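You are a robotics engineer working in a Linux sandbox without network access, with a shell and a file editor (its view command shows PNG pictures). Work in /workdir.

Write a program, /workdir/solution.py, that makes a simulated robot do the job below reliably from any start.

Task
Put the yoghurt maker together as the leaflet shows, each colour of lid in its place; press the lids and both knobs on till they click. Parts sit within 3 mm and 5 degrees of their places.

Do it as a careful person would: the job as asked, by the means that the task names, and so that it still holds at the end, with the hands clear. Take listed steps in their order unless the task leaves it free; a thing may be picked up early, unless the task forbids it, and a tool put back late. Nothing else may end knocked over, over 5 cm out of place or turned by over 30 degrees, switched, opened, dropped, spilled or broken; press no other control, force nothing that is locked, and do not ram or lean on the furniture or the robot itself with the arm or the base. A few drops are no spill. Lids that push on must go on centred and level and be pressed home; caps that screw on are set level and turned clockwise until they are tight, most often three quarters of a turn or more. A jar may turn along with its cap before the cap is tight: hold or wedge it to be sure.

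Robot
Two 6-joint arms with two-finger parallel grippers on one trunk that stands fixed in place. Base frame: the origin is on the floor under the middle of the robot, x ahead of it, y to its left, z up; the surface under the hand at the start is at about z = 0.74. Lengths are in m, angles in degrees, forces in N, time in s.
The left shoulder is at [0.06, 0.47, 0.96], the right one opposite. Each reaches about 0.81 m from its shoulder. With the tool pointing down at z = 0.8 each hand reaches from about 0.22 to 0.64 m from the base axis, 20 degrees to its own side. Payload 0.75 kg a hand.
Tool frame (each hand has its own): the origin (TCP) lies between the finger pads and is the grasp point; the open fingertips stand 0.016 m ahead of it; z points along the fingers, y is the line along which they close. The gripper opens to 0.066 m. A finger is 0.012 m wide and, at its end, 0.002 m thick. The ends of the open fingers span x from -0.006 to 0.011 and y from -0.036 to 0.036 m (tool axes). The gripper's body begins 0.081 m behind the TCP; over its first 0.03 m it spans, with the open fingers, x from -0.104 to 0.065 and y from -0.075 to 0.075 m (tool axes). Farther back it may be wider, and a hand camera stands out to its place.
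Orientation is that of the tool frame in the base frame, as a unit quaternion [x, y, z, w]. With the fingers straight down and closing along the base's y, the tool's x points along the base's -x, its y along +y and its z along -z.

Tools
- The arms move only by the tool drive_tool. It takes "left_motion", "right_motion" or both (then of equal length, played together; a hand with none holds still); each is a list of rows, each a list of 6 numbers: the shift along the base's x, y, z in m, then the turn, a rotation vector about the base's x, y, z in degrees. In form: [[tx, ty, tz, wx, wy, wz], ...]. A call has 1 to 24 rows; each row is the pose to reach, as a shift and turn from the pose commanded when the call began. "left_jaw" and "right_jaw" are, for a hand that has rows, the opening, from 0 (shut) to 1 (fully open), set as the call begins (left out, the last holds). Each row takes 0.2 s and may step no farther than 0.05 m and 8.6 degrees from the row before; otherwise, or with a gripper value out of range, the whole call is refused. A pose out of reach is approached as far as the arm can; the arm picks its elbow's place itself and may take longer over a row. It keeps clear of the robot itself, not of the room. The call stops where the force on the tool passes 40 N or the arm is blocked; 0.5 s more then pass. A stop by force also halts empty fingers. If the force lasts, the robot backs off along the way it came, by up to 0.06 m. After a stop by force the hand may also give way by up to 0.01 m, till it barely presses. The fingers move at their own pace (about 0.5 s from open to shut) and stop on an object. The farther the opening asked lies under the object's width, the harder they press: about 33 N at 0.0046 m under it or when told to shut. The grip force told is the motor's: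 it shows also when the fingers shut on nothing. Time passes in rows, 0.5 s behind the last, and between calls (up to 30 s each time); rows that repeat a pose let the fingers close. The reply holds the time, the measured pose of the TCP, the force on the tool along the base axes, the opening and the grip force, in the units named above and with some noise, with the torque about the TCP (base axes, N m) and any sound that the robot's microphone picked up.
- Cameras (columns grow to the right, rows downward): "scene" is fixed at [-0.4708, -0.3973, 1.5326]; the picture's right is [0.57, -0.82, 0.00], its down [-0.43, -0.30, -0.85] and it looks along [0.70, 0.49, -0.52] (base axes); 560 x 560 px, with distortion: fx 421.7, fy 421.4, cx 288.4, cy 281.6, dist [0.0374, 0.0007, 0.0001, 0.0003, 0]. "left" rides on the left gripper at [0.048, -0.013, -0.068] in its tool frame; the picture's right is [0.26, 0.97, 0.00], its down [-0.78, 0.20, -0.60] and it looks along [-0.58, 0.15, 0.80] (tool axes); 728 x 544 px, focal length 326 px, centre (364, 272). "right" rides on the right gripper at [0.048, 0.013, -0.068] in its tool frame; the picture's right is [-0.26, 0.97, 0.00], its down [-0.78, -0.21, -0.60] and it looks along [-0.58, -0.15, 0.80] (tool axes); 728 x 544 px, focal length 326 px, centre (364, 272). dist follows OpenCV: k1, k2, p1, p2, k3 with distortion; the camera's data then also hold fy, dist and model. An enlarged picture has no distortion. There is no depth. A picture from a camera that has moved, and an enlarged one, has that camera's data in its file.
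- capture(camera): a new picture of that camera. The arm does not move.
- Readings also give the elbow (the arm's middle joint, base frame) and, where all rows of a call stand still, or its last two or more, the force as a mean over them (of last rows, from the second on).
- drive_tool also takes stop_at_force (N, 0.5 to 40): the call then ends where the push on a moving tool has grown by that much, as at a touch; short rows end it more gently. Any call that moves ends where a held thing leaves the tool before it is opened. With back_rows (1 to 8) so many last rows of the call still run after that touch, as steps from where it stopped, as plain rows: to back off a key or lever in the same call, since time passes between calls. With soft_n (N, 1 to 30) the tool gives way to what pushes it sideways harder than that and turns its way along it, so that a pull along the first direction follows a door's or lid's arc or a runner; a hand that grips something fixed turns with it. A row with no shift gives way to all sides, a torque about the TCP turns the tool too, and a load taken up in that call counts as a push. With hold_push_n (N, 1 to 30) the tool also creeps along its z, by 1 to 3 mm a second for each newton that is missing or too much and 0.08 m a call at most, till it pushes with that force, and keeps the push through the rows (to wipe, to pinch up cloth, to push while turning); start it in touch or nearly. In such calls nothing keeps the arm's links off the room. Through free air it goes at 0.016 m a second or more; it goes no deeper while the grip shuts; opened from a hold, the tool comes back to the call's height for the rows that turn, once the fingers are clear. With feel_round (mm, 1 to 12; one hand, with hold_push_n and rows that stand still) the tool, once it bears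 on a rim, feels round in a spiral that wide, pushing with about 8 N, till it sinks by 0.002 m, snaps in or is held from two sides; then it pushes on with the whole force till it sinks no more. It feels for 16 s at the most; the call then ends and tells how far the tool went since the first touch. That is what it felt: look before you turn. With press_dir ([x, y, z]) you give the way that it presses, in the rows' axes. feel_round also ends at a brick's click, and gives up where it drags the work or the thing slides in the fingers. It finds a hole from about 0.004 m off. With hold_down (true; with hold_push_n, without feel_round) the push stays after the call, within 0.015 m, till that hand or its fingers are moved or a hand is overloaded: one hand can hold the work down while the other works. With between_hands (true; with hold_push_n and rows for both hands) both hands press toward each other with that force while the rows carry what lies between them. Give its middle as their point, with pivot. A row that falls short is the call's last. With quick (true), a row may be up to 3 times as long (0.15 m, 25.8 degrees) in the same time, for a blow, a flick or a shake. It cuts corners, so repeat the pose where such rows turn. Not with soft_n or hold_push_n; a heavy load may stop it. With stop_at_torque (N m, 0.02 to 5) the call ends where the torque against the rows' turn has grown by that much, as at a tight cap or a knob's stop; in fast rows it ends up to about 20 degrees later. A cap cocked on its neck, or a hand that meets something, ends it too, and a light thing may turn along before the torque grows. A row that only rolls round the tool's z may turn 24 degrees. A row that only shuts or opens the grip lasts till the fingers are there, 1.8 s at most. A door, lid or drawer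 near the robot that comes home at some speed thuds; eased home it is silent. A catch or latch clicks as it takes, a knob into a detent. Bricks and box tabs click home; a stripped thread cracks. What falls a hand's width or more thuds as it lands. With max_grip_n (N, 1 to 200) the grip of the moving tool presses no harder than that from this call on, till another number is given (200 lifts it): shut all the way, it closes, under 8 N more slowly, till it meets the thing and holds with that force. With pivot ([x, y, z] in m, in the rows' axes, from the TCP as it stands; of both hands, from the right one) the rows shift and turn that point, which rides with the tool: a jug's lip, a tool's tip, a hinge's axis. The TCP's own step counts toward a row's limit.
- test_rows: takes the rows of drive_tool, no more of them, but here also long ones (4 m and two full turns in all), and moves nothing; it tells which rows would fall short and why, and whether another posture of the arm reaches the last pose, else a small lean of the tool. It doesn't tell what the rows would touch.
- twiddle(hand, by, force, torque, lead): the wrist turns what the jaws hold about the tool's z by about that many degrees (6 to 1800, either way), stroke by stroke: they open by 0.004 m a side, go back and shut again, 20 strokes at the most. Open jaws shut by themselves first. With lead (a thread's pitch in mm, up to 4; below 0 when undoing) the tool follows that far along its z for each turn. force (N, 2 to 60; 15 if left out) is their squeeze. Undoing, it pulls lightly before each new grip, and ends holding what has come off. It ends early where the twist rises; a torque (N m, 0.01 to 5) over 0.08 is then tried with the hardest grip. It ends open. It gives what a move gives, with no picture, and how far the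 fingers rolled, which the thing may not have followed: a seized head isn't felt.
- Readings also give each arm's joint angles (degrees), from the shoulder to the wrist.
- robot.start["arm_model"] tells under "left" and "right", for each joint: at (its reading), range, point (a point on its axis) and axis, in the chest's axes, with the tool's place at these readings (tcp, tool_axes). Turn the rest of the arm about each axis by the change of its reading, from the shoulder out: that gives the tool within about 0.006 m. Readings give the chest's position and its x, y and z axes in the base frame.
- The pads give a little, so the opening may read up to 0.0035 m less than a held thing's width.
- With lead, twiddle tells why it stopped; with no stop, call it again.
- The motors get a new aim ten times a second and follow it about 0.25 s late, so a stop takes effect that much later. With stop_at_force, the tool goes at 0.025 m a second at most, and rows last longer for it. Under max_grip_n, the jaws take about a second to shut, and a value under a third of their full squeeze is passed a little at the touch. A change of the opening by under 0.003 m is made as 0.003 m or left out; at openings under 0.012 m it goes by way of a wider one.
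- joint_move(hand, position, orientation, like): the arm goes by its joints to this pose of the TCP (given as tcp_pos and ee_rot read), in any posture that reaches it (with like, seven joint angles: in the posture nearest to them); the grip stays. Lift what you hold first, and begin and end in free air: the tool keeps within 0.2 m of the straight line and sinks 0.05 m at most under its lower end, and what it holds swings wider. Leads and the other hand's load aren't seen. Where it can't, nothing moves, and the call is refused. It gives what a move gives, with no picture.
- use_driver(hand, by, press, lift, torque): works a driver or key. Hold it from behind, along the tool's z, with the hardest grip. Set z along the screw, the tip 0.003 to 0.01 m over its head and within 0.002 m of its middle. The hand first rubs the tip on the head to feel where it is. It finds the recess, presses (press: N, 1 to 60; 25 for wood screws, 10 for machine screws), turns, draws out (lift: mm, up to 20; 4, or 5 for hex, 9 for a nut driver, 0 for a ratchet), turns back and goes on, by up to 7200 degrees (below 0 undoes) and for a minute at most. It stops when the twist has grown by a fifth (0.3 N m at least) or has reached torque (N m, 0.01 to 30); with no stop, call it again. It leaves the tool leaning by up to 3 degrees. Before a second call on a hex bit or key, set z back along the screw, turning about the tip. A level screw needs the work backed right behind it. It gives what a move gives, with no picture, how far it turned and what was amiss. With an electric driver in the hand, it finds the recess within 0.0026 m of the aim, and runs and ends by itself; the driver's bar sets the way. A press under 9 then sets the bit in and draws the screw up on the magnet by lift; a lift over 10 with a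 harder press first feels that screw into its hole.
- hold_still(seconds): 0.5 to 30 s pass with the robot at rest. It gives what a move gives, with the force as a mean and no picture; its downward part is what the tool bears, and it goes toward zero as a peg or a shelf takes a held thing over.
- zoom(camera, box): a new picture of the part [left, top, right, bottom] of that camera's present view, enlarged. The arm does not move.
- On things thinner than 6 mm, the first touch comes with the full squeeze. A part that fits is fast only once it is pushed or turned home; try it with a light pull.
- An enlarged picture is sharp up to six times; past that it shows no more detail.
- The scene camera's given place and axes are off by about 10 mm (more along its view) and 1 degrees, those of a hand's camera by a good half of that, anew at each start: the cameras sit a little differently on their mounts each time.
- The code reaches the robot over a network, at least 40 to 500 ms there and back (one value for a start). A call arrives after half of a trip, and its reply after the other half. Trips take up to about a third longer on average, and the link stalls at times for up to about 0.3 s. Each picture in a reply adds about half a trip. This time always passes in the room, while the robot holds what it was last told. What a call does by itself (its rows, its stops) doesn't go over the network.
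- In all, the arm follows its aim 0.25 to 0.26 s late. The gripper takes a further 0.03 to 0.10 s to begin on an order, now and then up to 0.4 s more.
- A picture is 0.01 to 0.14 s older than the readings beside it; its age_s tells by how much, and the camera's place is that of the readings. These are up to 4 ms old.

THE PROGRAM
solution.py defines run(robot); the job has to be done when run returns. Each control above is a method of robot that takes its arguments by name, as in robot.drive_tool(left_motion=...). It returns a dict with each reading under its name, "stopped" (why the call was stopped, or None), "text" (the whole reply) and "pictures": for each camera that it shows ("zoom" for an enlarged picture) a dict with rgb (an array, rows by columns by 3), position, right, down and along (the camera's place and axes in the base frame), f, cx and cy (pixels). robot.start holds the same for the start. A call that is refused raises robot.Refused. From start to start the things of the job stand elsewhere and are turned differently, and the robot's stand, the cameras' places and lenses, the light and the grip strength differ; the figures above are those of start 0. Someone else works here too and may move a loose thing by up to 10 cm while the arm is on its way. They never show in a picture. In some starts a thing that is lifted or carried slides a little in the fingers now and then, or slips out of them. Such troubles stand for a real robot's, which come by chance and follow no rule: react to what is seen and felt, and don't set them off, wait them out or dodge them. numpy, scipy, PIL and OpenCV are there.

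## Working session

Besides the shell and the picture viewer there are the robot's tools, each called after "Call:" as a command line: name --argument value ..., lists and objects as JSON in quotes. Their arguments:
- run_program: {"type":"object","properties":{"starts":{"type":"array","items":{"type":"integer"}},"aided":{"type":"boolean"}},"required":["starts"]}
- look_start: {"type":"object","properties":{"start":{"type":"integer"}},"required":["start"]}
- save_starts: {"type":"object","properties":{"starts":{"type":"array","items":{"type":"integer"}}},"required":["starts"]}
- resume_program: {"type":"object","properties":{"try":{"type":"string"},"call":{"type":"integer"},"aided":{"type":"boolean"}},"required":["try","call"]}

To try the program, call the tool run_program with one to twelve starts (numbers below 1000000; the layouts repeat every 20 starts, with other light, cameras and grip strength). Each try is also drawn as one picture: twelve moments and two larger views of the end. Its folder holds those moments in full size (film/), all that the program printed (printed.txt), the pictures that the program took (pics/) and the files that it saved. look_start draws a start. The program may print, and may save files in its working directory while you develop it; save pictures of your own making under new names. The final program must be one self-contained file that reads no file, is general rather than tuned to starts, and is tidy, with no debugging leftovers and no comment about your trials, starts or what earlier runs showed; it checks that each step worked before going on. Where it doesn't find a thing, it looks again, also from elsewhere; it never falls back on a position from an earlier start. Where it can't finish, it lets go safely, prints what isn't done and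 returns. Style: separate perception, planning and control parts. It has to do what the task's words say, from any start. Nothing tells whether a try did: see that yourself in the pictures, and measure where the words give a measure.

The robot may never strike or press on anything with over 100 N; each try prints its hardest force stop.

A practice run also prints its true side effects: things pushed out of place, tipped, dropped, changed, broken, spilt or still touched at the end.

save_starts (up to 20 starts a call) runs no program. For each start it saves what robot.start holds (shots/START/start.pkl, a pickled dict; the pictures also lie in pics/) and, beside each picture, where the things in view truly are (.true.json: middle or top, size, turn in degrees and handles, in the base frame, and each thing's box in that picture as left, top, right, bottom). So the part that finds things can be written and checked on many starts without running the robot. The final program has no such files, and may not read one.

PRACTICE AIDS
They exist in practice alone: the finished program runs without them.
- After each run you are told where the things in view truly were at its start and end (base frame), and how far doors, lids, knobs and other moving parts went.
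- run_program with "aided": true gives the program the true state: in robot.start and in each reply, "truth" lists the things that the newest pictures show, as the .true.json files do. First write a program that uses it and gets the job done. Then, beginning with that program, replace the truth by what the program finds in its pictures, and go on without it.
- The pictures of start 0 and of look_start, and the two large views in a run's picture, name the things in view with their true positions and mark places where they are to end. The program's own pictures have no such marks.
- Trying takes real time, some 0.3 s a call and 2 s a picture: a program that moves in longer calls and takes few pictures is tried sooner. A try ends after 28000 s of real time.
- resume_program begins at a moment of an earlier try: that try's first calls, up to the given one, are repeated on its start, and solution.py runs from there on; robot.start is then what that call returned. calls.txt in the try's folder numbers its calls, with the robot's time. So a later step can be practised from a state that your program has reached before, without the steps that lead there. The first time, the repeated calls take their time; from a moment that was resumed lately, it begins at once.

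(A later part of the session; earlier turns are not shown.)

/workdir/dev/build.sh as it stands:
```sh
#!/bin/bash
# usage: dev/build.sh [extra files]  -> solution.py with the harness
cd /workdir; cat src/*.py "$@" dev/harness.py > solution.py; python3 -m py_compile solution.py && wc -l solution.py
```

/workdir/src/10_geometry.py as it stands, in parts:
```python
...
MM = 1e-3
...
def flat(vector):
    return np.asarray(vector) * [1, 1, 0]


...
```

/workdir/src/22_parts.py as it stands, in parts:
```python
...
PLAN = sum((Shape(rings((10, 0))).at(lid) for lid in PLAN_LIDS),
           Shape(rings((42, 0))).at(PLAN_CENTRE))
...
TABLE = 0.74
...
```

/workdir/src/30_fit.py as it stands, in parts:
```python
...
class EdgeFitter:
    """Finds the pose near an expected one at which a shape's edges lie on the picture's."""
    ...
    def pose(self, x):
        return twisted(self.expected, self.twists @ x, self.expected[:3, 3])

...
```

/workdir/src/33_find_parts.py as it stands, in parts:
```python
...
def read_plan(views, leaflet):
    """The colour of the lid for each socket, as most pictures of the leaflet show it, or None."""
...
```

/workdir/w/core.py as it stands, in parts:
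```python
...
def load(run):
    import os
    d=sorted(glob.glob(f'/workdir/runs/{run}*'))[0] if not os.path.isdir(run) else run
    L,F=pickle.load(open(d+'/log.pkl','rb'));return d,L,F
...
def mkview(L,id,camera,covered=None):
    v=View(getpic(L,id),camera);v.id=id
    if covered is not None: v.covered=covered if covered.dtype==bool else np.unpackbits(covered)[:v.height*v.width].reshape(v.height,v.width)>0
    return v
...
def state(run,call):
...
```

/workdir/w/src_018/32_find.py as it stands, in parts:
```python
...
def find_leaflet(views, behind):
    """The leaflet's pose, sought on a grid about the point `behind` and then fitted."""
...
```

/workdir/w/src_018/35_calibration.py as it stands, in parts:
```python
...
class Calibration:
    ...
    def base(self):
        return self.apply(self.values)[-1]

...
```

```bash
cd /workdir && cat dev/harness.py dev/resume.sh w/sum.py; dev/build.sh
```

```text
# ---- development harness (not part of the final program) ----
import pickle as _pickle, time as _time, traceback as _tb
_LOG=[];_FITS=[];_OUT=open('log.txt','w');_STATE=dict(t=0,n=0,truth={},pic=None)
def dbg(*a):
    _OUT.write(f"[{_STATE['n']:4d} {_STATE['t']:6.1f}] "+' '.join(np.array2string(np.asarray(x),precision=2,suppress_small=True,max_line_width=200) if isinstance(x,np.ndarray) else f'{x:.2f}' if isinstance(x,float) else str(x) for x in a)+'\n');_OUT.flush()
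_SEEN=[]
def _watch():
    # reports loose things that are tilted or stand where none of their kind was before
    for t in _STATE['truth']:
        c=np.array(t['centre']);tl=t.get('tilt',0)
        if not any(n==t['name'] and np.linalg.norm(c-p)<.004 and abs(tl-l)<4 for n,p,l in _SEEN):
            _SEEN.append((t['name'],c,tl))
            if _STATE['n']>58 and (c[2]<.81 or tl>5) or 'maker'==t['name'][-5:]:dbg('      truth',t['name'],c*1e3,'tilt',tl,'yaw',t['yaw'])
class _Spy:
    def __init__(s,robot):
        s._r=robot;s.start=robot.start;s.Refused=robot.Refused;s._rec('start',{},robot.start)
    def _rec(s,name,k,r):
        q={a:b for a,b in r.items() if a!='pictures'};q['pictures']={}
        for c,p in r.get('pictures',{}).items():
            p['id']=(len(_LOG),c);q['pictures'][c]=dict(p,rgb=cv2.imencode('.png',p['rgb'],[cv2.IMWRITE_PNG_COMPRESSION,1])[1])
        _STATE['n']=len(_LOG);_STATE['t']=r.get('t',_STATE['t']);_LOG.append(dict(name=name,k=k,r=q))
        if 'truth' in r:
            T=r['truth'];_STATE['truth']=T if isinstance(T,list) else T['things']
        if name!='start':
            extra=[l for l in r.get('text','').split('\n') if l and not l.startswith(('stops so far','t:','left_','right_','chest','left j','right j','head pan'))]
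            _watch()
            if name!='capture' and (extra or r.get('stopped')):dbg("   >>",name,[l.replace("the force on the tool changed by as much as was asked; the commanded pose now lies on the row's line, as far along as the tool got","touch") for l in extra])
    def __getattr__(s,name):
        def f(**k):
            r=getattr(s._r,name)(**k);s._rec(name,k,r);return r
        return f
_vinit=View.__init__
def _vi(self,picture,camera):_vinit(self,picture,camera);self.id=picture.get('id')
View.__init__=_vi
_ofit=EdgeFitter.fit
def _fit(self,*a,**k):
    f=_ofit(self,*a,**k);v=self.view
    _FITS.append(dict(id=v.id,camera=v.camera,covered=np.packbits(v.covered) if not _FITS or _FITS[-1]['id']!=v.id else None,shape=vars(self.shape),expected=self.expected,twists=self.twists,screens=[(vars(a),b) for a,b in self.screens],fit=vars(f),n=_STATE['n']))
    return f
EdgeFitter.fit=_fit
_run=run
def run(robot):
    t0=_time.time()
    try:_run(_Spy(robot))
    except Exception:
        dbg(_tb.format_exc());print(_tb.format_exc()[-1200:])
    finally:
        import resource;dbg('real',_time.time()-t0,'cpu',_time.process_time(),'MB',resource.getrusage(0).ru_maxrss//1024);_pickle.dump((_LOG,_FITS),open('log.pkl','wb'))

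# checkpoints: the Assembler's state is pickled before each fill, for resume_program
_ofill=Assembler.fill
def _fill(self,seat):
    import io
    f=io.BytesIO();_dump(self,f);open(f"state_{_STATE['n']}.pkl",'wb').write(f.getvalue())
    return _ofill(self,seat)
def _dump(obj,f):
    class P(_pickle.Pickler):
        def persistent_id(s,o):
            if isinstance(o,_Spy):return 'robot'
            if isinstance(o,Kind):return 'K'+o.name
            if isinstance(o,type) and globals().get(o.__name__) is o and o.__module__==__name__:return 'C'+o.__name__
            if isinstance(o,dict) and 'text' in o:return 'reply'
    P(f,2).dump(obj)
def _load(path,robot):
    class U(_pickle.Unpickler):
        def persistent_load(s,i):
            if i=='robot':return robot
            if i=='reply':return robot.start
            if i[0]=='C':return globals()[i[1:]]
            return [k for k in globals().values() if isinstance(k,Kind) and k.name==i[1:]][0]
    import io
    return U(io.BytesIO(path)).load()
Assembler.fill=_fill
#!/bin/bash
# usage: dev/resume.sh RUN CALL [extra] -> solution.py that goes on from the saved state (then resume_program try=RUN call=CALL)
cd /workdir; python3 - "$1" "$2" > /tmp/resume.py <<'PY'
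import sys,glob,base64
d=glob.glob(f'runs/{sys.argv[1]}*')[0];b=open(f'{d}/state_{sys.argv[2]}.pkl','rb').read()
print(f'''
def run(robot):
    import base64
    A=_load(base64.b64decode({base64.b64encode(b)!r}),robot)
    for arm in A.arms.values():arm.note(robot.start)
    A.work()
''')
PY
dev/build.sh /tmp/resume.py "${@:3}"
import sys,glob,re
# short account of runs: troubles, odd readings, truth of tilted things
for run in sys.argv[1:]:
  for d in sorted(glob.glob(f'/workdir/runs/{run}*')):
    L=open(d+'/log.txt').read().split('\n');print('#####',d.split('/')[-1],L[-2])
    cur='';n=dict(hover=0,pressed=0,urged=0,seated=0,legs=0,snap=0);shown=None
    for l in L:
        if '=====' in l:cur=l;n['legs']+=1
        for k in ('hover','pressed','urged','seated'):n[k]+=f'] {k} ' in l
        n['snap']+='heard: snap' in l
        odd='TROUBLE' in l or 'Traceback' in l or 'Error' in l or ('>>' in l and 'heard: snap' not in l) or 'NOTE' in l
        m=re.search(r'truth (.*) \[.*tilt (\d+)',l)
        if m and int(m[2])>7:odd=True
        if '] seated' in l and not l.endswith('True') or '] seated' in l and 'None' in l:odd=True
        m=re.search(r'\] (held|sighted|base|seated \w*) ?([\d.]+) (\d+)',l)
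        if m and float(m[2])<{'base':.45}.get(m[1],.55):odd=True
        if odd:
            if shown!=cur:print(cur[:110]);shown=cur
            print('    ',l[:150])
    print('  ',n)
2148 solution.py
```

```bash
cd /workdir && cat src/30_fit.py src/32_find.py src/33_find_parts.py; cat w/core.py w/lf1.py
```

```text
# ---------------------------------------------------------------------------
# Perception: pictures, and fitting a shape's edges to them.
# ---------------------------------------------------------------------------


class View:
    """A picture and the pose of its camera (x right, y down, z along)."""

    def __init__(self, picture, camera):
        self.rgb = picture["rgb"]
        self.height, self.width = self.rgb.shape[:2]
        self.focal = picture["f"]
        self.centre = np.array([picture["cx"], picture["cy"]]) - 0.5
        self.camera = camera
        smooth = cv2.GaussianBlur(self.rgb.astype(np.float32) / 255, (0, 0), 0.8)
        self.lab = cv2.cvtColor(smooth, cv2.COLOR_RGB2Lab)
        self.covered = np.zeros((self.height, self.width), bool)

    @property
    def eye(self):
        return self.camera[:3, 3]

    def project(self, points):
        local = (points - self.eye) @ self.camera[:3, :3]
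        return self.centre + self.focal * local[..., :2] / np.maximum(local[..., 2:], 1e-3)

    def rays(self, pixels):
        slopes = (np.asarray(pixels, float) - self.centre) / self.focal
        local = np.concatenate([slopes, np.ones_like(slopes[..., :1])], axis=-1)
        return unit(local @ self.camera[:3, :3].T)

    def on_plane(self, pixels, height):
        rays = self.rays(pixels)
        return self.eye + rays * (height - self.eye[2]) / np.minimum(rays[..., 2:], -1e-3)

    def look_up(self, image, pixels):
        columns = np.clip(np.rint(pixels[..., 0]), 0, self.width - 1).astype(int)
        rows = np.clip(np.rint(pixels[..., 1]), 0, self.height - 1).astype(int)
        return image[rows, columns]

    def shows(self, pixels, border=5):
        inside = (pixels > border) & (pixels < [self.width - 1 - border, self.height - 1 - border])
        return inside.all(-1) & ~self.look_up(self.covered, pixels)

    @lru_cache(maxsize=6)
    def edge_field(self, blur):
        """For each pixel: the lightness gradient and the doubled direction of the colour
        gradient, both levelled to at most one and spread over `blur` pixels."""
        if blur:
            return cv2.GaussianBlur(self.edge_field(0), (0, 0), blur)
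        gx, gy = (cv2.Sobel(self.lab, cv2.CV_32F, *order) / 8 for order in ((1, 0), (0, 1)))
        xx, yy, xy = (gx * gx).sum(2), (gy * gy).sum(2), (gx * gy).sum(2)
        strength = np.sqrt(xx + yy)
        light = ~self.covered / (strength + 3 * float(np.median(strength)) + 0.3)
        colour = light / (strength + 1e-6)
        return np.dstack([gx[..., 0] * light, gy[..., 0] * light,
                          (xx - yy) * colour, 2 * xy * colour])

    def edge_profiles(self, pixels, normals, reach):
        """Offsets along the normals, and the change of colour there over two pixels."""
        offsets = np.arange(-reach - 1.5, reach + 1.51, 0.5)
        sideways = normals[:, ::-1] * [-1, 1]
        colour = 0
        for step in (-1.5, 0, 1.5):
            spots = (pixels + step * sideways)[:, None] + normals[:, None] * offsets[:, None]
            colour = colour + cv2.remap(self.lab, spots.astype(np.float32), None,
                                        cv2.INTER_LINEAR, borderMode=cv2.BORDER_REPLICATE) / 3
        return offsets[2:-2], colour[:, 4:] - colour[:, :-4]


@dataclass
class Fit:
    """A shape's pose in a picture, and how well the picture bears it out."""

    pose: np.ndarray
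    support: float          # share of the edge points in view that lie on an edge
    matched: int            # their number
    strain: float           # distance from the expected pose, in standard deviations
    spread: np.ndarray      # covariance of the shift of the shape's foot and of its turn

    def good(self, support=0.5, matched=25):
        return self.support >= support and self.matched >= matched

    def refuted(self):
        """Whether much of the shape ought to be in view, and is not there."""
        return self.support < 0.25 and self.matched > 250 * self.support


def freedom(pivot, origin, shifts=(0, 0, 0), turns=(0, 0, 0), axes=np.eye(3)):
    """Twists about the origin, one standard deviation each, for shifts along the axes and
    turns about the axes through the pivot."""
    columns = [np.r_[size * axis, 0, 0, 0] for size, axis in zip(shifts, axes.T) if size]
    columns += [size * np.r_[np.cross(axis, origin - pivot), axis]
                for size, axis in zip(turns, axes.T) if size]
    return np.array(columns).T


class EdgeFitter:
    """Finds the pose near an expected one at which a shape's edges lie on the picture's."""

    def __init__(self, view, shape, expected, twists, screens=(), spacing=5):
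        self.view, self.shape, self.expected, self.screens = view, shape, expected, screens
        values, vectors = np.linalg.eigh(twists @ twists.T)
        keep = values > 1e-12
        self.twists = vectors[:, keep] * np.sqrt(values[keep])
        self.size = self.twists.shape[1]
        self.step = spacing / view.focal

    def pose(self, x):
        return twisted(self.expected, self.twists @ x, self.expected[:3, 3])

    def samples(self, x):
        """The visible edge points in the shape's frame, their pixels, normals and signs."""
        view, pose = self.view, self.pose(x)
        eye = carry(inverse(pose), view.eye)
        local, along, outward, sign = self.shape.edge_points(eye, self.step)
        points = carry(pose, local)
        pixels = view.project(points)
        seen = view.shows(pixels) & ((points - view.eye) @ view.camera[:3, 2] > 0.02)
        seen &= ~self.shape.hides(eye, local)
        for shape, place in self.screens:
            back = inverse(place)
            seen &= ~shape.hides(carry(back, view.eye), carry(back, points), 1.2 * MM)
        tangents = unit(view.project(carry(pose, local + 1e-5 * along)) - pixels)
        normals = tangents[:, ::-1] * [-1, 1]
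        out = view.project(carry(pose, local + 1e-5 * outward)) - pixels
        normals *= np.where((normals * out).sum(1) < 0, -1, 1)[:, None]
        return local[seen], pixels[seen], normals[seen], sign[seen]

    def scores(self, xs, samples, blur):
        """Mean edge evidence under the samples for each row of xs."""
        stride = max(1, len(samples[0]) // 300)
        local, _, normals, sign = (column[::stride] for column in samples)
        twists = xs @ self.twists.T
        arms = local @ self.expected[:3, :3].T
        points = arms @ turn(twists[:, 3:]).transpose(0, 2, 1)
        points += (self.expected[:3, 3] + twists[:, :3])[:, None]
        nx, ny = normals.T
        either = np.where(sign == 0, 1.0, 0.4)
        weights = np.c_[0.6 * sign * nx, 0.6 * sign * ny,
                        either * (nx * nx - ny * ny), either * 2 * nx * ny]
        field = self.view.look_up(self.view.edge_field(blur), self.view.project(points))
        return np.einsum("knc,nc->k", field, weights.astype(np.float32)) / len(local)

    def search(self, rng, draws):
        """Cross-entropy search from the prior, on ever sharper edge fields."""
        mean, scatter = np.zeros(self.size), np.eye(self.size) * 1.3 ** 2
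        for count, blur in zip([4] + [1] * 7, (4, 4, 2.5, 2.5, 1.5, 1.5, 1, 1)):
            samples = self.samples(mean)
            if len(samples[0]) < 6:
                break
            xs = rng.multivariate_normal(mean, scatter, count * draws)
            worth = self.scores(xs, samples, blur) * (1 - 0.006 * (xs ** 2).sum(1))
            best = xs[np.argsort(-worth)[:max(8, draws // 20)]]
            mean = best[:len(best) // 2].mean(0)
            scatter = 0.7 * np.atleast_2d(np.cov(best.T)) + 0.3 * scatter * 0.5
        return mean

    def matches(self, samples, reach):
        """For each sample: the offset of the nearest strong edge, and whether there is one."""
        _, pixels, normals, sign = samples
        offsets, change = self.view.edge_profiles(pixels, normals, reach)
        strength = np.linalg.norm(change, axis=2) * (change[..., 0] * sign[:, None] >= 0)
        middle = strength[:, 1:-1]
        peak = (middle >= strength[:, :-2]) & (middle > strength[:, 2:]) & (middle > 1.5)
        worth = peak * np.sqrt(middle) * np.exp(-(offsets[1:-1] / reach) ** 2)
        rows, best = np.arange(len(pixels)), worth.argmax(1) + 1
        before, top, after = (strength[rows, best + k] for k in (-1, 0, 1))
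        exact = 0.25 * (before - after) / np.minimum(before - 2 * top + after, -1e-6)
        return offsets[best] + np.clip(exact, -0.5, 0.5), worth.max(1) > 0

    def refine(self, x, reaches=(4, 3, 2, 2)):
        """Robust Gauss-Newton steps onto the nearest edges."""
        view, information = self.view, np.eye(self.size)
        for reach in reaches:
            samples = self.samples(x)
            local, pixels, normals, _ = samples
            if len(local) < 6:
                return Fit(self.expected, 0.0, 0, 0.0, self.twists @ self.twists.T)
            offsets, found = self.matches(samples, reach)
            targets = pixels + normals * offsets[:, None]

            def misses(at):
                return ((view.project(carry(self.pose(at), local)) - targets) * normals).sum(1)

            miss = misses(x)
            slopes = np.array([misses(x + 1e-3 * e) - miss for e in np.eye(self.size)]).T * 1e3
            for _ in range(3):
                weights = found / (1 + (3 * miss / reach) ** 2) ** 2
                information = (slopes.T * weights) @ slopes + np.eye(self.size)
                x = x - np.linalg.solve(information, (slopes.T * weights) @ miss + x)
                miss = misses(x)
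        on_edge = found & (np.abs(miss) < 0.9)
        spread = self.twists @ np.linalg.inv(information) @ self.twists.T
        return Fit(self.pose(x), float(on_edge.mean()), int(on_edge.sum()), length(x), spread)

    def fit(self, tries=2, draws=250):
        rng = np.random.default_rng(0)
        starts = [np.zeros(self.size)] + [self.search(rng, draws) for _ in range(tries)]
        fits = [self.refine(x) for x in starts]
        return max(fits, key=lambda fit: fit.matched * fit.support * (1 - 0.006 * fit.strain ** 2))


# ---------------------------------------------------------------------------
# Perception: finding things anywhere in a picture.
# ---------------------------------------------------------------------------


def finger_mask(view, tool, opening, margin):
    """The pixels that the fingers cover, with a margin in pixels."""
    mask = np.zeros((view.height, view.width), np.uint8)
    for sections in finger_sections(opening):
        for piece in zip(sections[:-1], sections[1:]):
            corners = carry(tool, np.vstack(piece))
            points = np.linspace(corners[:, None], corners[None], 9).reshape(-1, 3)
            points = points[(points - view.eye) @ view.camera[:3, 2] > 2 * MM]
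            if len(points):
                cv2.fillConvexPoly(mask, cv2.convexHull(view.project(points).astype(np.int32)), 1)
    return cv2.dilate(mask, np.ones((2 * margin + 1,) * 2, np.uint8)) > 0


def find_fingers(picture, lens):
    """The camera's pose in the tool's frame, and the fit of the open fingers that gives it."""
    view = View(picture, lens)
    twists = freedom(view.eye, np.zeros(3), ArmModel.LIKELY[6:9], ArmModel.LIKELY[9:12],
                     lens[:3, :3])
    fit = EdgeFitter(view, finger_outlines(FULL_OPENING), np.eye(4), twists).fit(6, 600)
    return inverse(fit.pose) @ lens, fit


class Overhead:
    """A picture spread out on a level plane, with rows along x and columns along y."""

    CELL = 1.5 * MM
    GRID = np.stack(np.meshgrid(np.arange(0.14, 0.92, CELL), np.arange(-0.68, 0.68, CELL),
                                indexing="ij"), axis=-1).astype(np.float32)

    def __init__(self, view, height):
        points = np.dstack([self.GRID, np.full(self.GRID.shape[:2], height, np.float32)])
        pixels = view.project(points).astype(np.float32)
        steep = unit(view.eye - points)[..., 2] > 0.35
        self.seen = view.shows(pixels) & steep
        self.lab = cv2.remap(view.lab, pixels, None, cv2.INTER_LINEAR)

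    def directions(self):
        """Doubled direction of the colour gradient, levelled to at most one."""
        gx, gy = (cv2.Sobel(self.lab, cv2.CV_32F, *order) / 8 for order in ((0, 1), (1, 0)))
        xx, yy, xy = (gx * gx).sum(2), (gy * gy).sum(2), (gx * gy).sum(2)
        strength = np.sqrt(xx + yy)
        weight = self.seen / ((strength + 1e-6) * (strength + 1.5))
        return (xx - yy) * weight, 2 * xy * weight

    def ring_evidence(self, radius, width):
        """For a ring about each cell: its edge evidence, and the share of it in view."""
        reach = int((radius + 2 * width) / self.CELL) + 1
        dx, dy = np.mgrid[-reach:reach + 1, -reach:reach + 1] * self.CELL
        band = np.exp(-0.5 * ((np.hypot(dx, dy) - radius) / width) ** 2)
        band /= band.sum()
        angle = 2 * np.arctan2(dy, dx)

        def gather(image, kernel):
            return cv2.filter2D(image.astype(np.float32), -1, kernel,
                                borderType=cv2.BORDER_CONSTANT)

        along, across = self.directions()
        return np.array([gather(along, band * np.cos(angle)) + gather(across, band * np.sin(angle)),
                         gather(self.seen, band)])


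def ring_centres(views, rim, floor, count, width=1.2 * MM):
    """The feet of the things that best show this rim, (r, z), standing on the floor."""
    radius, height = rim
    evidence, share = sum(Overhead(view, floor + height).ring_evidence(radius, width)
                          for view in views)
    worth = evidence / (share + 0.5)
    window = np.ones((int(min(radius, 0.03) / Overhead.CELL) | 1,) * 2, np.uint8)
    cells = np.argwhere((worth == cv2.dilate(worth, window)) & (worth > 0.05))
    cells = cells[np.argsort(-worth[tuple(cells.T)])[:count]]
    return [np.r_[Overhead.GRID[tuple(cell)], floor] for cell in cells]


def find_base(view, shape, shake):
    """Fit of the base wherever it stands; `shake` is how far the camera may be off: (m, rad)."""
    fits = []
    for foot in ring_centres([view], LIP, TABLE, 2, width=2 * MM + shake[0] / 2):
        twists = np.hstack([freedom(foot, foot, [shake[0] + 3 * MM] * 2 + [shake[0]],
                                    [shake[1], shake[1], 7 * DEG])])
        for yaw in (0, -20 * DEG, 20 * DEG):
            fits.append(EdgeFitter(view, shape, standing(foot, yaw), twists).fit(2, 500))
            if fits[-1].good(0.65, 300):
                return fits[-1]
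    return max(fits, key=lambda fit: fit.support * fit.matched, default=None)


def fit_base(view, shape, expected, screens=()):
    """Fit of the base within a few millimetres of where it is expected."""
    foot = expected[:3, 3]
    twists = np.hstack([freedom(foot, foot, [2 * MM, 2 * MM, 0.7 * MM], [0, 0, 1.5 * DEG]),
                        freedom(view.eye, foot, turns=[0.1 * DEG] * 3)])
    return EdgeFitter(view, shape, expected, twists, screens).fit(2)


def on_table(pose):
    return standing(np.r_[pose[:2, 3], TABLE], bearing(pose[:3, 0]))


def shows_box(view, base):
    """Whether the picture shows the control box where this pose of the base has it."""
    twists = freedom(base[:3, 3], base[:3, 3], [1 * MM] * 3)
    shape = BOX_OUTLINE + CONTROL_BOX + BOWL.blank()
    return EdgeFitter(view, shape, base, twists, spacing=3).fit(1).good(0.55, 40)


def find_leaflet(views, behind):
    """The leaflet's pose, sought on a grid about the point `behind` and then fitted."""
    expected = pose_of(behind, LEAFLET_LEAN)
    twists = freedom(behind, behind, [0.05, 0.08, 0], [0, 0, 7 * DEG])
    fitters = [EdgeFitter(view, LEAFLET, expected, twists, spacing=12) for view in views]
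    samples = [fitter.samples(np.zeros(3)) for fitter in fitters]
    steps = np.stack(np.meshgrid(np.arange(-2, 2.01, 0.1), np.arange(-2, 2.01, 0.1),
                                 np.arange(-2, 2.01, 0.4)), axis=-1).reshape(-1, 3)
    xs = np.linalg.lstsq(fitters[0].twists, twists @ steps.T, rcond=None)[0].T
    worth = sum(len(seen[0]) * fitter.scores(xs, seen, 2.5)
                for fitter, seen in zip(fitters, samples) if len(seen[0]))
    best = fitters[0].pose(xs[np.argmax(worth)])
    twists = freedom(best[:3, 3], best[:3, 3], [4 * MM, 4 * MM, 1 * MM], [0, 0, 1.5 * DEG])
    return max((EdgeFitter(view, LEAFLET, best, twists).fit(1) for view in views),
               key=lambda fit: fit.matched)


# ---------------------------------------------------------------------------
# Perception: the loose parts and the bare table.
# ---------------------------------------------------------------------------


@dataclass(eq=False)
class Part:
    kind: Kind
    pose: np.ndarray
    colour: str

    @property
    def foot(self):
        return self.pose[:3, 3]

    def is_like(self, other):
        return ((self.kind, self.colour) == (other.kind, other.colour)
                and length(flat(self.foot - other.foot)) < 5 * MM)


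def tint_of(lab):
    return lab[..., 1:] / (lab[..., :1] + 16)


def nearest_colour(view, points, colours):
    tint = np.median(tint_of(view.look_up(view.lab, view.project(points))), axis=0)
    return min(colours, key=lambda colour: length(tint - TINTS[colour]))


def colour_of(view, kind, pose, screens=()):
    """Which of its kind's colours the part at this pose shows; None if it shows none of them."""
    if kind is DOME:
        return kind.colours[0]
    bands = [(1, 0.5), (1, 0.7), (0.83, 1)] if kind is JAR else [(0.3, 1), (0.6, 1)]
    points = carry(pose, np.vstack([r * kind.radius * CIRCLE + z * kind.height * UP
                                    for r, z in bands]))
    seen = view.shows(view.project(points))
    for shape, place in [(kind.shape, pose), *screens]:
        back = inverse(place)
        seen &= ~shape.hides(carry(back, view.eye), carry(back, points), -0.5 * MM)
    if seen.sum() < 6:
        return None
    colour = nearest_colour(view, points[seen], [*kind.colours, *TINTS])
    return colour if colour in kind.colours else None


def read_plan(views, leaflet):
    """The colour of the lid for each socket, as most pictures of the leaflet show it, or None."""
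    patches = np.array([lid + 8.2 * MM * CIRCLE for lid in PLAN_LIDS])    # clear of the knob
    twists = freedom(carry(leaflet, PLAN_CENTRE), leaflet[:3, 3], [2 * MM, 2 * MM, 0],
                     [0, 0, 1 * DEG], leaflet[:3, :3])
    readings = Counter()
    for view in views:
        if view.shows(view.project(carry(leaflet, patches))).all():
            fit = EdgeFitter(view, PLAN, leaflet, twists, spacing=3).fit(1)
            if fit.good(0.4, 40):
                readings[tuple(nearest_colour(view, carry(fit.pose, patch), LID.colours)
                               for patch in patches)] += 1
    dbg('plan',dict(readings))
    return next((colours for colours, count in readings.items()
                 if count > max(1, readings.total() / 2)), None)


def fit_standing(view, kind, foot, doubt, screens=(), tries=1):
    """Fit of a part that stands upright within about `doubt` of this foot."""
    twists = freedom(foot, foot, [doubt, doubt, 3.5 * MM])
    return EdgeFitter(view, kind.shape, standing(foot), twists, screens, spacing=4).fit(tries, 120)


def fit_held(view, kind, held, doubt):
    """Fit of a part that lies in the fingers about as expected; `doubt` widens the search."""
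    expected = view.tool @ held
    twists = freedom(carry(view.tool, PINCH), expected[:3, 3],
                     [2.5 * MM * doubt, 0.7 * MM, 2.5 * MM * doubt],
                     [1 * DEG, 4 * DEG * doubt, 0], view.tool[:3, :3])
    return EdgeFitter(view, kind.shape, expected, twists).fit(2 * doubt)


def fit_seated(view, kind, home, screens):
    """Fit of a part that may sit a little high, askew or off the middle of its seat."""
    twists = freedom(home, home, [1.5 * MM, 1.5 * MM, 2 * MM], [2 * DEG, 2 * DEG, 0])
    return EdgeFitter(view, kind.shape, standing(home), twists, screens, spacing=3).fit(2)


def fit_in_play(view, kind, home, screens):
    """Fit of a part that is known to be in its seat, within the play that it has there."""
    twists = freedom(home, home, [kind.play, kind.play, 0.3 * MM])
    return EdgeFitter(view, kind.shape, standing(home), twists, screens, spacing=3).fit(1)


def fit_perched(view, kind, home, screens):
    """Fit of a part that stands on the mouth of its seat."""
    mouth = home + 0.8 * kind.lead * UP
    twists = freedom(mouth, mouth, [3 * MM, 3 * MM, 2 * MM], [4 * DEG, 4 * DEG, 0])
    return EdgeFitter(view, kind.shape, standing(mouth), twists, screens, spacing=3).fit(4)


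def sighting(view, kind, foot):
    """The fit and colour of the part that a picture shows near this foot, or None."""
    if not view.shows(view.project(foot + kind.height * UP), border=20):
        return None
    fit = fit_standing(view, kind, foot, 2.5 * MM)
    return (fit, colour_of(view, kind, fit.pose)) if fit.good(0.4, 20) else None


def part_from(kind, sightings):
    """How well the sightings bear out a part, and the part."""
    colours = [colour for _, colour in sightings]
    colour = max(colours, key=colours.count, default=None)
    if colour is None:
        return 0, None
    fits = [fit for fit, seen in sightings if seen == colour]
    weights = [np.linalg.inv(4 * fit.spread[:3, :3] + MM ** 2 * np.eye(3)) for fit in fits]
    foot = np.linalg.solve(sum(weights), sum(w @ f.pose[:3, 3] for w, f in zip(weights, fits)))
    worth = max(fit.support * fit.matched / (fit.matched + 5) for fit in fits)
    return worth, Part(kind, standing(foot), colour)


def find_parts(views, wanted, is_free, doubted, least):
    """The parts standing in the pictures with at least this worth. `wanted` lists the kind and
    colour of each that is sought, `is_free` tells whether a point of the table may hold one, and
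    a find that is like a `doubted` part is worth less."""
    places = []
    for kind in dict.fromkeys(kind for kind, _ in wanted):
        count = sum(sought is kind for sought, _ in wanted) + 4
        feet = [foot for foot in ring_centres(views, kind.rim, TRAY - 2 * MM, 30) if is_free(foot)]
        places += [(kind, foot) for foot in feet[:count]]
    by_view = [[sighting(view, *place) for place in places] for view in views]
    candidates = [part_from(kind, list(filter(None, sightings)))
                  for (kind, _), sightings in zip(places, zip(*by_view))]
    candidates = [(worth - 0.12 * sum(map(part.is_like, doubted)), part)
                  for worth, part in candidates if part]
    wanted, parts = list(wanted), []
    for worth, part in sorted(candidates, key=lambda candidate: -candidate[0]):
        if worth > least and (part.kind, part.colour) in wanted and all(
                length(flat(part.foot - other.foot)) > 0.8 * (part.kind.radius + other.kind.radius)
                for other in parts):
            dbg('part',part.kind.name,part.colour,part.foot/MM,worth)
            wanted.remove((part.kind, part.colour))
            parts.append(part)
    return parts


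def bare_spots(views, feet, radius=0.033):
    """Points of the table between the things at `feet` that show nothing but the table."""
    def planes():
        return (Overhead(view, TABLE) for view in views)

    grid = Overhead.GRID
    samples = np.vstack([tint_of(plane.lab[plane.seen][::200]) for plane in planes()])
    vivid = samples[np.linalg.norm(samples - TINTS["white"], axis=1) > 0.2]
    table = np.median(vivid, axis=0)
    bare = np.any([plane.seen & (np.linalg.norm(tint_of(plane.lab) - table, axis=2) < 0.12)
                   for plane in planes()], axis=0)
    room = cv2.distanceTransform(bare.astype(np.uint8), cv2.DIST_L2, 5) * Overhead.CELL
    outline = cv2.convexHull(np.array([foot[:2] for foot in feet], np.float32))
    return [np.r_[point, TABLE] for point in grid[::10, ::10][room[::10, ::10] > radius]
            if cv2.pointPolygonTest(outline, point.tolist(), True) > -0.04]


import glob,sys,pickle
for _f in sorted(glob.glob('/workdir/src/*.py')):
    exec(compile(open(_f).read(),_f,'exec'))
from mont import mont
np.set_printoptions(precision=2,suppress=True,linewidth=200)
def campose(pic): return pose_of(pic['position'],Rotation.from_matrix(np.column_stack([pic['right'],pic['down'],pic['along']])).as_matrix())
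def dark_mask(v,thr=19):
    m=(v.lab[...,0]<thr).astype(np.uint8)
    m=cv2.morphologyEx(m,cv2.MORPH_OPEN,np.ones((13,13),np.uint8))
    n,l=cv2.connectedComponents(m);keep=set(l[-1])|set(l[:,0])|set(l[:,-1]);keep.discard(0)
    return cv2.dilate(np.isin(l,list(keep)).astype(np.uint8),np.ones((15,15),np.uint8))>0
def draw(v,shape,pose,im=None,col=(0,255,0),screens=()):
    im=v.rgb.copy() if im is None else im
    f=EdgeFitter(v,shape,pose,np.eye(6),screens,spacing=6)
    for u in f.samples(np.zeros(6))[1]: cv2.circle(im,(int(u[0]*16),int(u[1]*16)),12,col,-1,cv2.LINE_AA,4)
    return im
def load(run):
    import os
    d=sorted(glob.glob(f'/workdir/runs/{run}*'))[0] if not os.path.isdir(run) else run
    L,F=pickle.load(open(d+'/log.pkl','rb'));return d,L,F
def getpic(L,id):
    p=L[id[0]]['r']['pictures'][id[1]];return dict(p,rgb=cv2.imdecode(p['rgb'],1),id=id)
def mkview(L,id,camera,covered=None):
    v=View(getpic(L,id),camera);v.id=id
    if covered is not None: v.covered=covered if covered.dtype==bool else np.unpackbits(covered)[:v.height*v.width].reshape(v.height,v.width)>0
    return v
def dbg(*a):print(*[np.round(x,2) if isinstance(x,(np.ndarray,float)) else x for x in a])
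def state(run,call):
    import io
    class U(pickle.Unpickler):
        def persistent_load(s,i):
            if i in('robot','reply'):return None
            if i[0]=='C':return globals()[i[1:]]
            return [k for k in globals().values() if isinstance(k,Kind) and k.name==i[1:]][0]
    return U(open(glob.glob(f'/workdir/runs/{run}*')[0]+f'/state_{call}.pkl','rb')).load()
from core import *
import sys
def first_state(run,d):return state(run,sorted(int(x.split('_')[-1][:-4]) for x in glob.glob(d+'/state_*'))[0])
out=[]
for run in sys.argv[1:]:
    d,L,F=load(run);W=first_state(run,d).world
    cams={}
    for f in F:
        if f['n']<=58:cams[f['id']]=(f['camera'],f['covered'] if f['covered'] is not None else cams.get(f['id'],(0,None))[1])
    c=carry(W.leaflet,[.0788,-.1515,0]);best=[]
    for i,(cam,m) in cams.items():
        v=mkview(L,i,cam,m);u=v.project(c)
        if v.shows(u,40):best.append((length(v.eye-c),i,v))
    best.sort(key=lambda b:b[0]);print(run,[(round(b[0],2),b[1][0]) for b in best])
    g=np.stack(np.meshgrid(np.linspace(.14,.01,390),np.linspace(-.09,-.21,360),indexing='ij'),-1)
    P=carry(W.leaflet,np.dstack([g,0*g[...,0]]))
    for _,i,v in best[:4]:out.append(cv2.remap(v.rgb,v.project(P).astype(np.float32),None,cv2.INTER_CUBIC))
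mont(out,4,'w/a.png')
```

```bash
cd /workdir && cat > w/lf2.py <<'E'
from core import *
import sys,time
def first_state(run,d):return state(run,sorted(int(x.split('_')[-1][:-4]) for x in glob.glob(d+'/state_*'))[0])
_e=EdgeFitter.fit
def _f(s,*a,**k):
    f=_e(s,*a,**k)
    if s.shape is PLAN:print('    plan',round(f.support,2),f.matched,end=';')
    return f
EdgeFitter.fit=_f
for d in sorted(sum((glob.glob(f'/workdir/runs/{r}*') for r in sys.argv[1:]),[])):
    run=d.split('/')[-1]
    try:_,L,F=load(d)
    except Exception as e:print(run,e);continue
    W=state(run,sorted(int(x.split('_')[-1][:-4]) for x in glob.glob(d+'/state_*'))[0]).world if not run.endswith('start1') else None
    if W is None:continue
    cams={}
    for f in F:
        if f['n']<=58:cams[f['id']]=(f['camera'],f['covered'] if f['covered'] is not None else cams.get(f['id'],(0,None))[1])
    views=[mkview(L,i,cam,m) for i,(cam,m) in cams.items() if i[0]>0 and i[0]<42]
    t=time.time()
    fit=find_leaflet(views,flat(W.base[:3,3])+[.16,0,TABLE]);print(run,len(views),round(fit.support,2),fit.matched,(fit.pose[:3,3]-W.leaflet[:3,3])/MM)
    print('   ->',read_plan(views,fit.pose),round(time.time()-t,1))
    del L,F,views
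E
python3 w/lf2.py 016 017 018 2>&1 | cut -c1-330
```

```text
016_start0 19 0.76 330 [ 0.3   0.77 -0.1 ]
    plan 0.73 119;    plan 0.72 122;    plan 0.71 145;    plan 0.76 165;    plan 0.74 148;    plan 0.69 121;    plan 0.59 130;    plan 0.61 130;plan {('white', 'yellow', 'red', 'yellow', 'white', 'red', 'white'): 8}
   -> ('white', 'yellow', 'red', 'yellow', 'white', 'red', 'white') 6.2
017_start1 [Errno 2] No such file or directory: '/workdir/runs/017_start1/log.pkl'
017_start10 19 0.76 311 [ 0.   -0.01  0.  ]
    plan 0.71 89;    plan 0.71 103;    plan 0.68 110;    plan 0.66 107;    plan 0.67 100;    plan 0.71 106;    plan 0.68 105;plan {('white', 'yellow', 'red', 'yellow', 'white', 'red', 'white'): 5, ('white', 'yellow', 'red', 'yellow', 'white', 'red', 'blue'): 2}
   -> ('white', 'yellow', 'red', 'yellow', 'white', 'red', 'white') 5.6
017_start2 19 0.79 320 [-0.01  0.    0.  ]
    plan 0.94 156;    plan 0.88 161;    plan 0.67 126;    plan 0.62 141;    plan 0.73 151;    plan 0.7 155;    plan 0.89 170;    plan 0.64 144;plan {('white', 'yellow', 'red', 'yellow', 'white', 'red', 'white'): 8}
   -> ('white', 'yellow', 'red', 'yellow', 'white', 'red', 'white') 5.9
017_start3 19 0.78 311 [-0.01 -0.02 -0.  ]
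    plan 0.67 128;    plan 0.67 119;    plan 0.71 158;    plan 0.78 189;    plan 0.72 158;    plan 0.66 119;    plan 0.76 158;    plan 0.77 169;    plan 0.63 141;plan {('white', 'yellow', 'red', 'yellow', 'white', 'red', 'white'): 7, ('white', 'yellow', 'red', 'yellow', 'white', 'red', 'blue'): 2}
   -> ('white', 'yellow', 'red', 'yellow', 'white', 'red', 'white') 5.9
017_start4 19 0.76 301 [ 0. -0.  0.]
    plan 0.9 142;    plan 0.89 158;    plan 0.73 135;    plan 0.67 141;    plan 0.65 143;    plan 0.69 147;    plan 0.87 162;    plan 0.67 141;    plan 0.65 126;plan {('white', 'yellow', 'red', 'yellow', 'white', 'red', 'white'): 9}
   -> ('white', 'yellow', 'red', 'yellow', 'white', 'red', 'white') 5.6
018_start11 19 0.69 311 [-0.01  0.02 -0.  ]
    plan 0.83 124;    plan 0.79 120;    plan 0.7 131;    plan 0.7 132;    plan 0.72 126;    plan 0.84 123;    plan 0.82 126;    plan 0.71 150;    plan 0.67 132;    plan 0.58 126;plan {('white', 'yellow', 'red', 'yellow', 'white', 'red', 'white'): 9, ('white', 'yellow', 'red', 'yellow', 'white', 'red', 'blue'): 1}
   -> ('white', 'yellow', 'red', 'yellow', 'white', 'red', 'white') 5.6
018_start12 19 0.85 306 [ 0.    0.   -0.01]
    plan 0.84 129;    plan 0.83 131;    plan 0.75 141;    plan 0.76 152;    plan 0.78 146;    plan 0.83 131;    plan 0.62 130;plan {('white', 'yellow', 'red', 'yellow', 'white', 'red', 'white'): 7}
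   -> ('white', 'yellow', 'red', 'yellow', 'white', 'red', 'white') 5.5
018_start5 19 0.64 280 [ 0.32 -0.6  -1.11]
    plan 0.69 94;    plan 0.7 105;    plan 0.67 119;    plan 0.66 121;    plan 0.68 109;    plan 0.64 101;    plan 0.58 118;    plan 0.64 134;plan {('white', 'yellow', 'red', 'yellow', 'white', 'red', 'white'): 8}
   -> ('white', 'yellow', 'red', 'yellow', 'white', 'red', 'white') 5.9
018_start6 19 0.72 322 [ 3.04 -2.14  0.64]
    plan 0.77 115;    plan 0.77 127;    plan 0.64 129;    plan 0.65 129;    plan 0.71 130;    plan 0.7 123;    plan 0.81 177;    plan 0.67 150;plan {('white', 'yellow', 'red', 'yellow', 'white', 'red', 'white'): 8}
   -> ('white', 'yellow', 'red', 'yellow', 'white', 'red', 'white') 5.8
018_start7 19 0.72 317 [2.47 0.22 0.92]
    plan 0.66 127;    plan 0.6 106;    plan 0.72 161;    plan 0.72 159;    plan 0.68 123;    plan 0.63 130;    plan 0.69 107;    plan 0.65 116;plan {('white', 'yellow', 'red', 'yellow', 'white', 'red', 'white'): 7, ('white', 'yellow', 'red', 'yellow', 'white', 'red', 'blue'): 1}
   -> ('white', 'yellow', 'red', 'yellow', 'white', 'red', 'white') 5.6
018_start8 19 0.78 331 [-0.01  0.01  0.  ]
    plan 0.73 123;    plan 0.71 122;    plan 0.76 170;    plan 0.79 181;    plan 0.75 162;    plan 0.7 126;    plan 0.74 160;    plan 0.8 185;    plan 0.63 153;plan {('white', 'yellow', 'red', 'yellow', 'white', 'red', 'white'): 9}
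   -> ('white', 'yellow', 'red', 'yellow', 'white', 'red', 'white') 5.5
018_start9 19 0.78 334 [ 0.   -0.01 -0.  ]
    plan 0.73 115;    plan 0.72 123;    plan 0.73 149;    plan 0.75 154;    plan 0.75 144;    plan 0.83 135;    plan 0.72 124;    plan 0.77 173;    plan 0.66 128;    plan 0.67 127;plan {('white', 'yellow', 'red', 'yellow', 'white', 'red', 'white'): 10}
   -> ('white', 'yellow', 'red', 'yellow', 'white', 'red', 'white') 6.0
```

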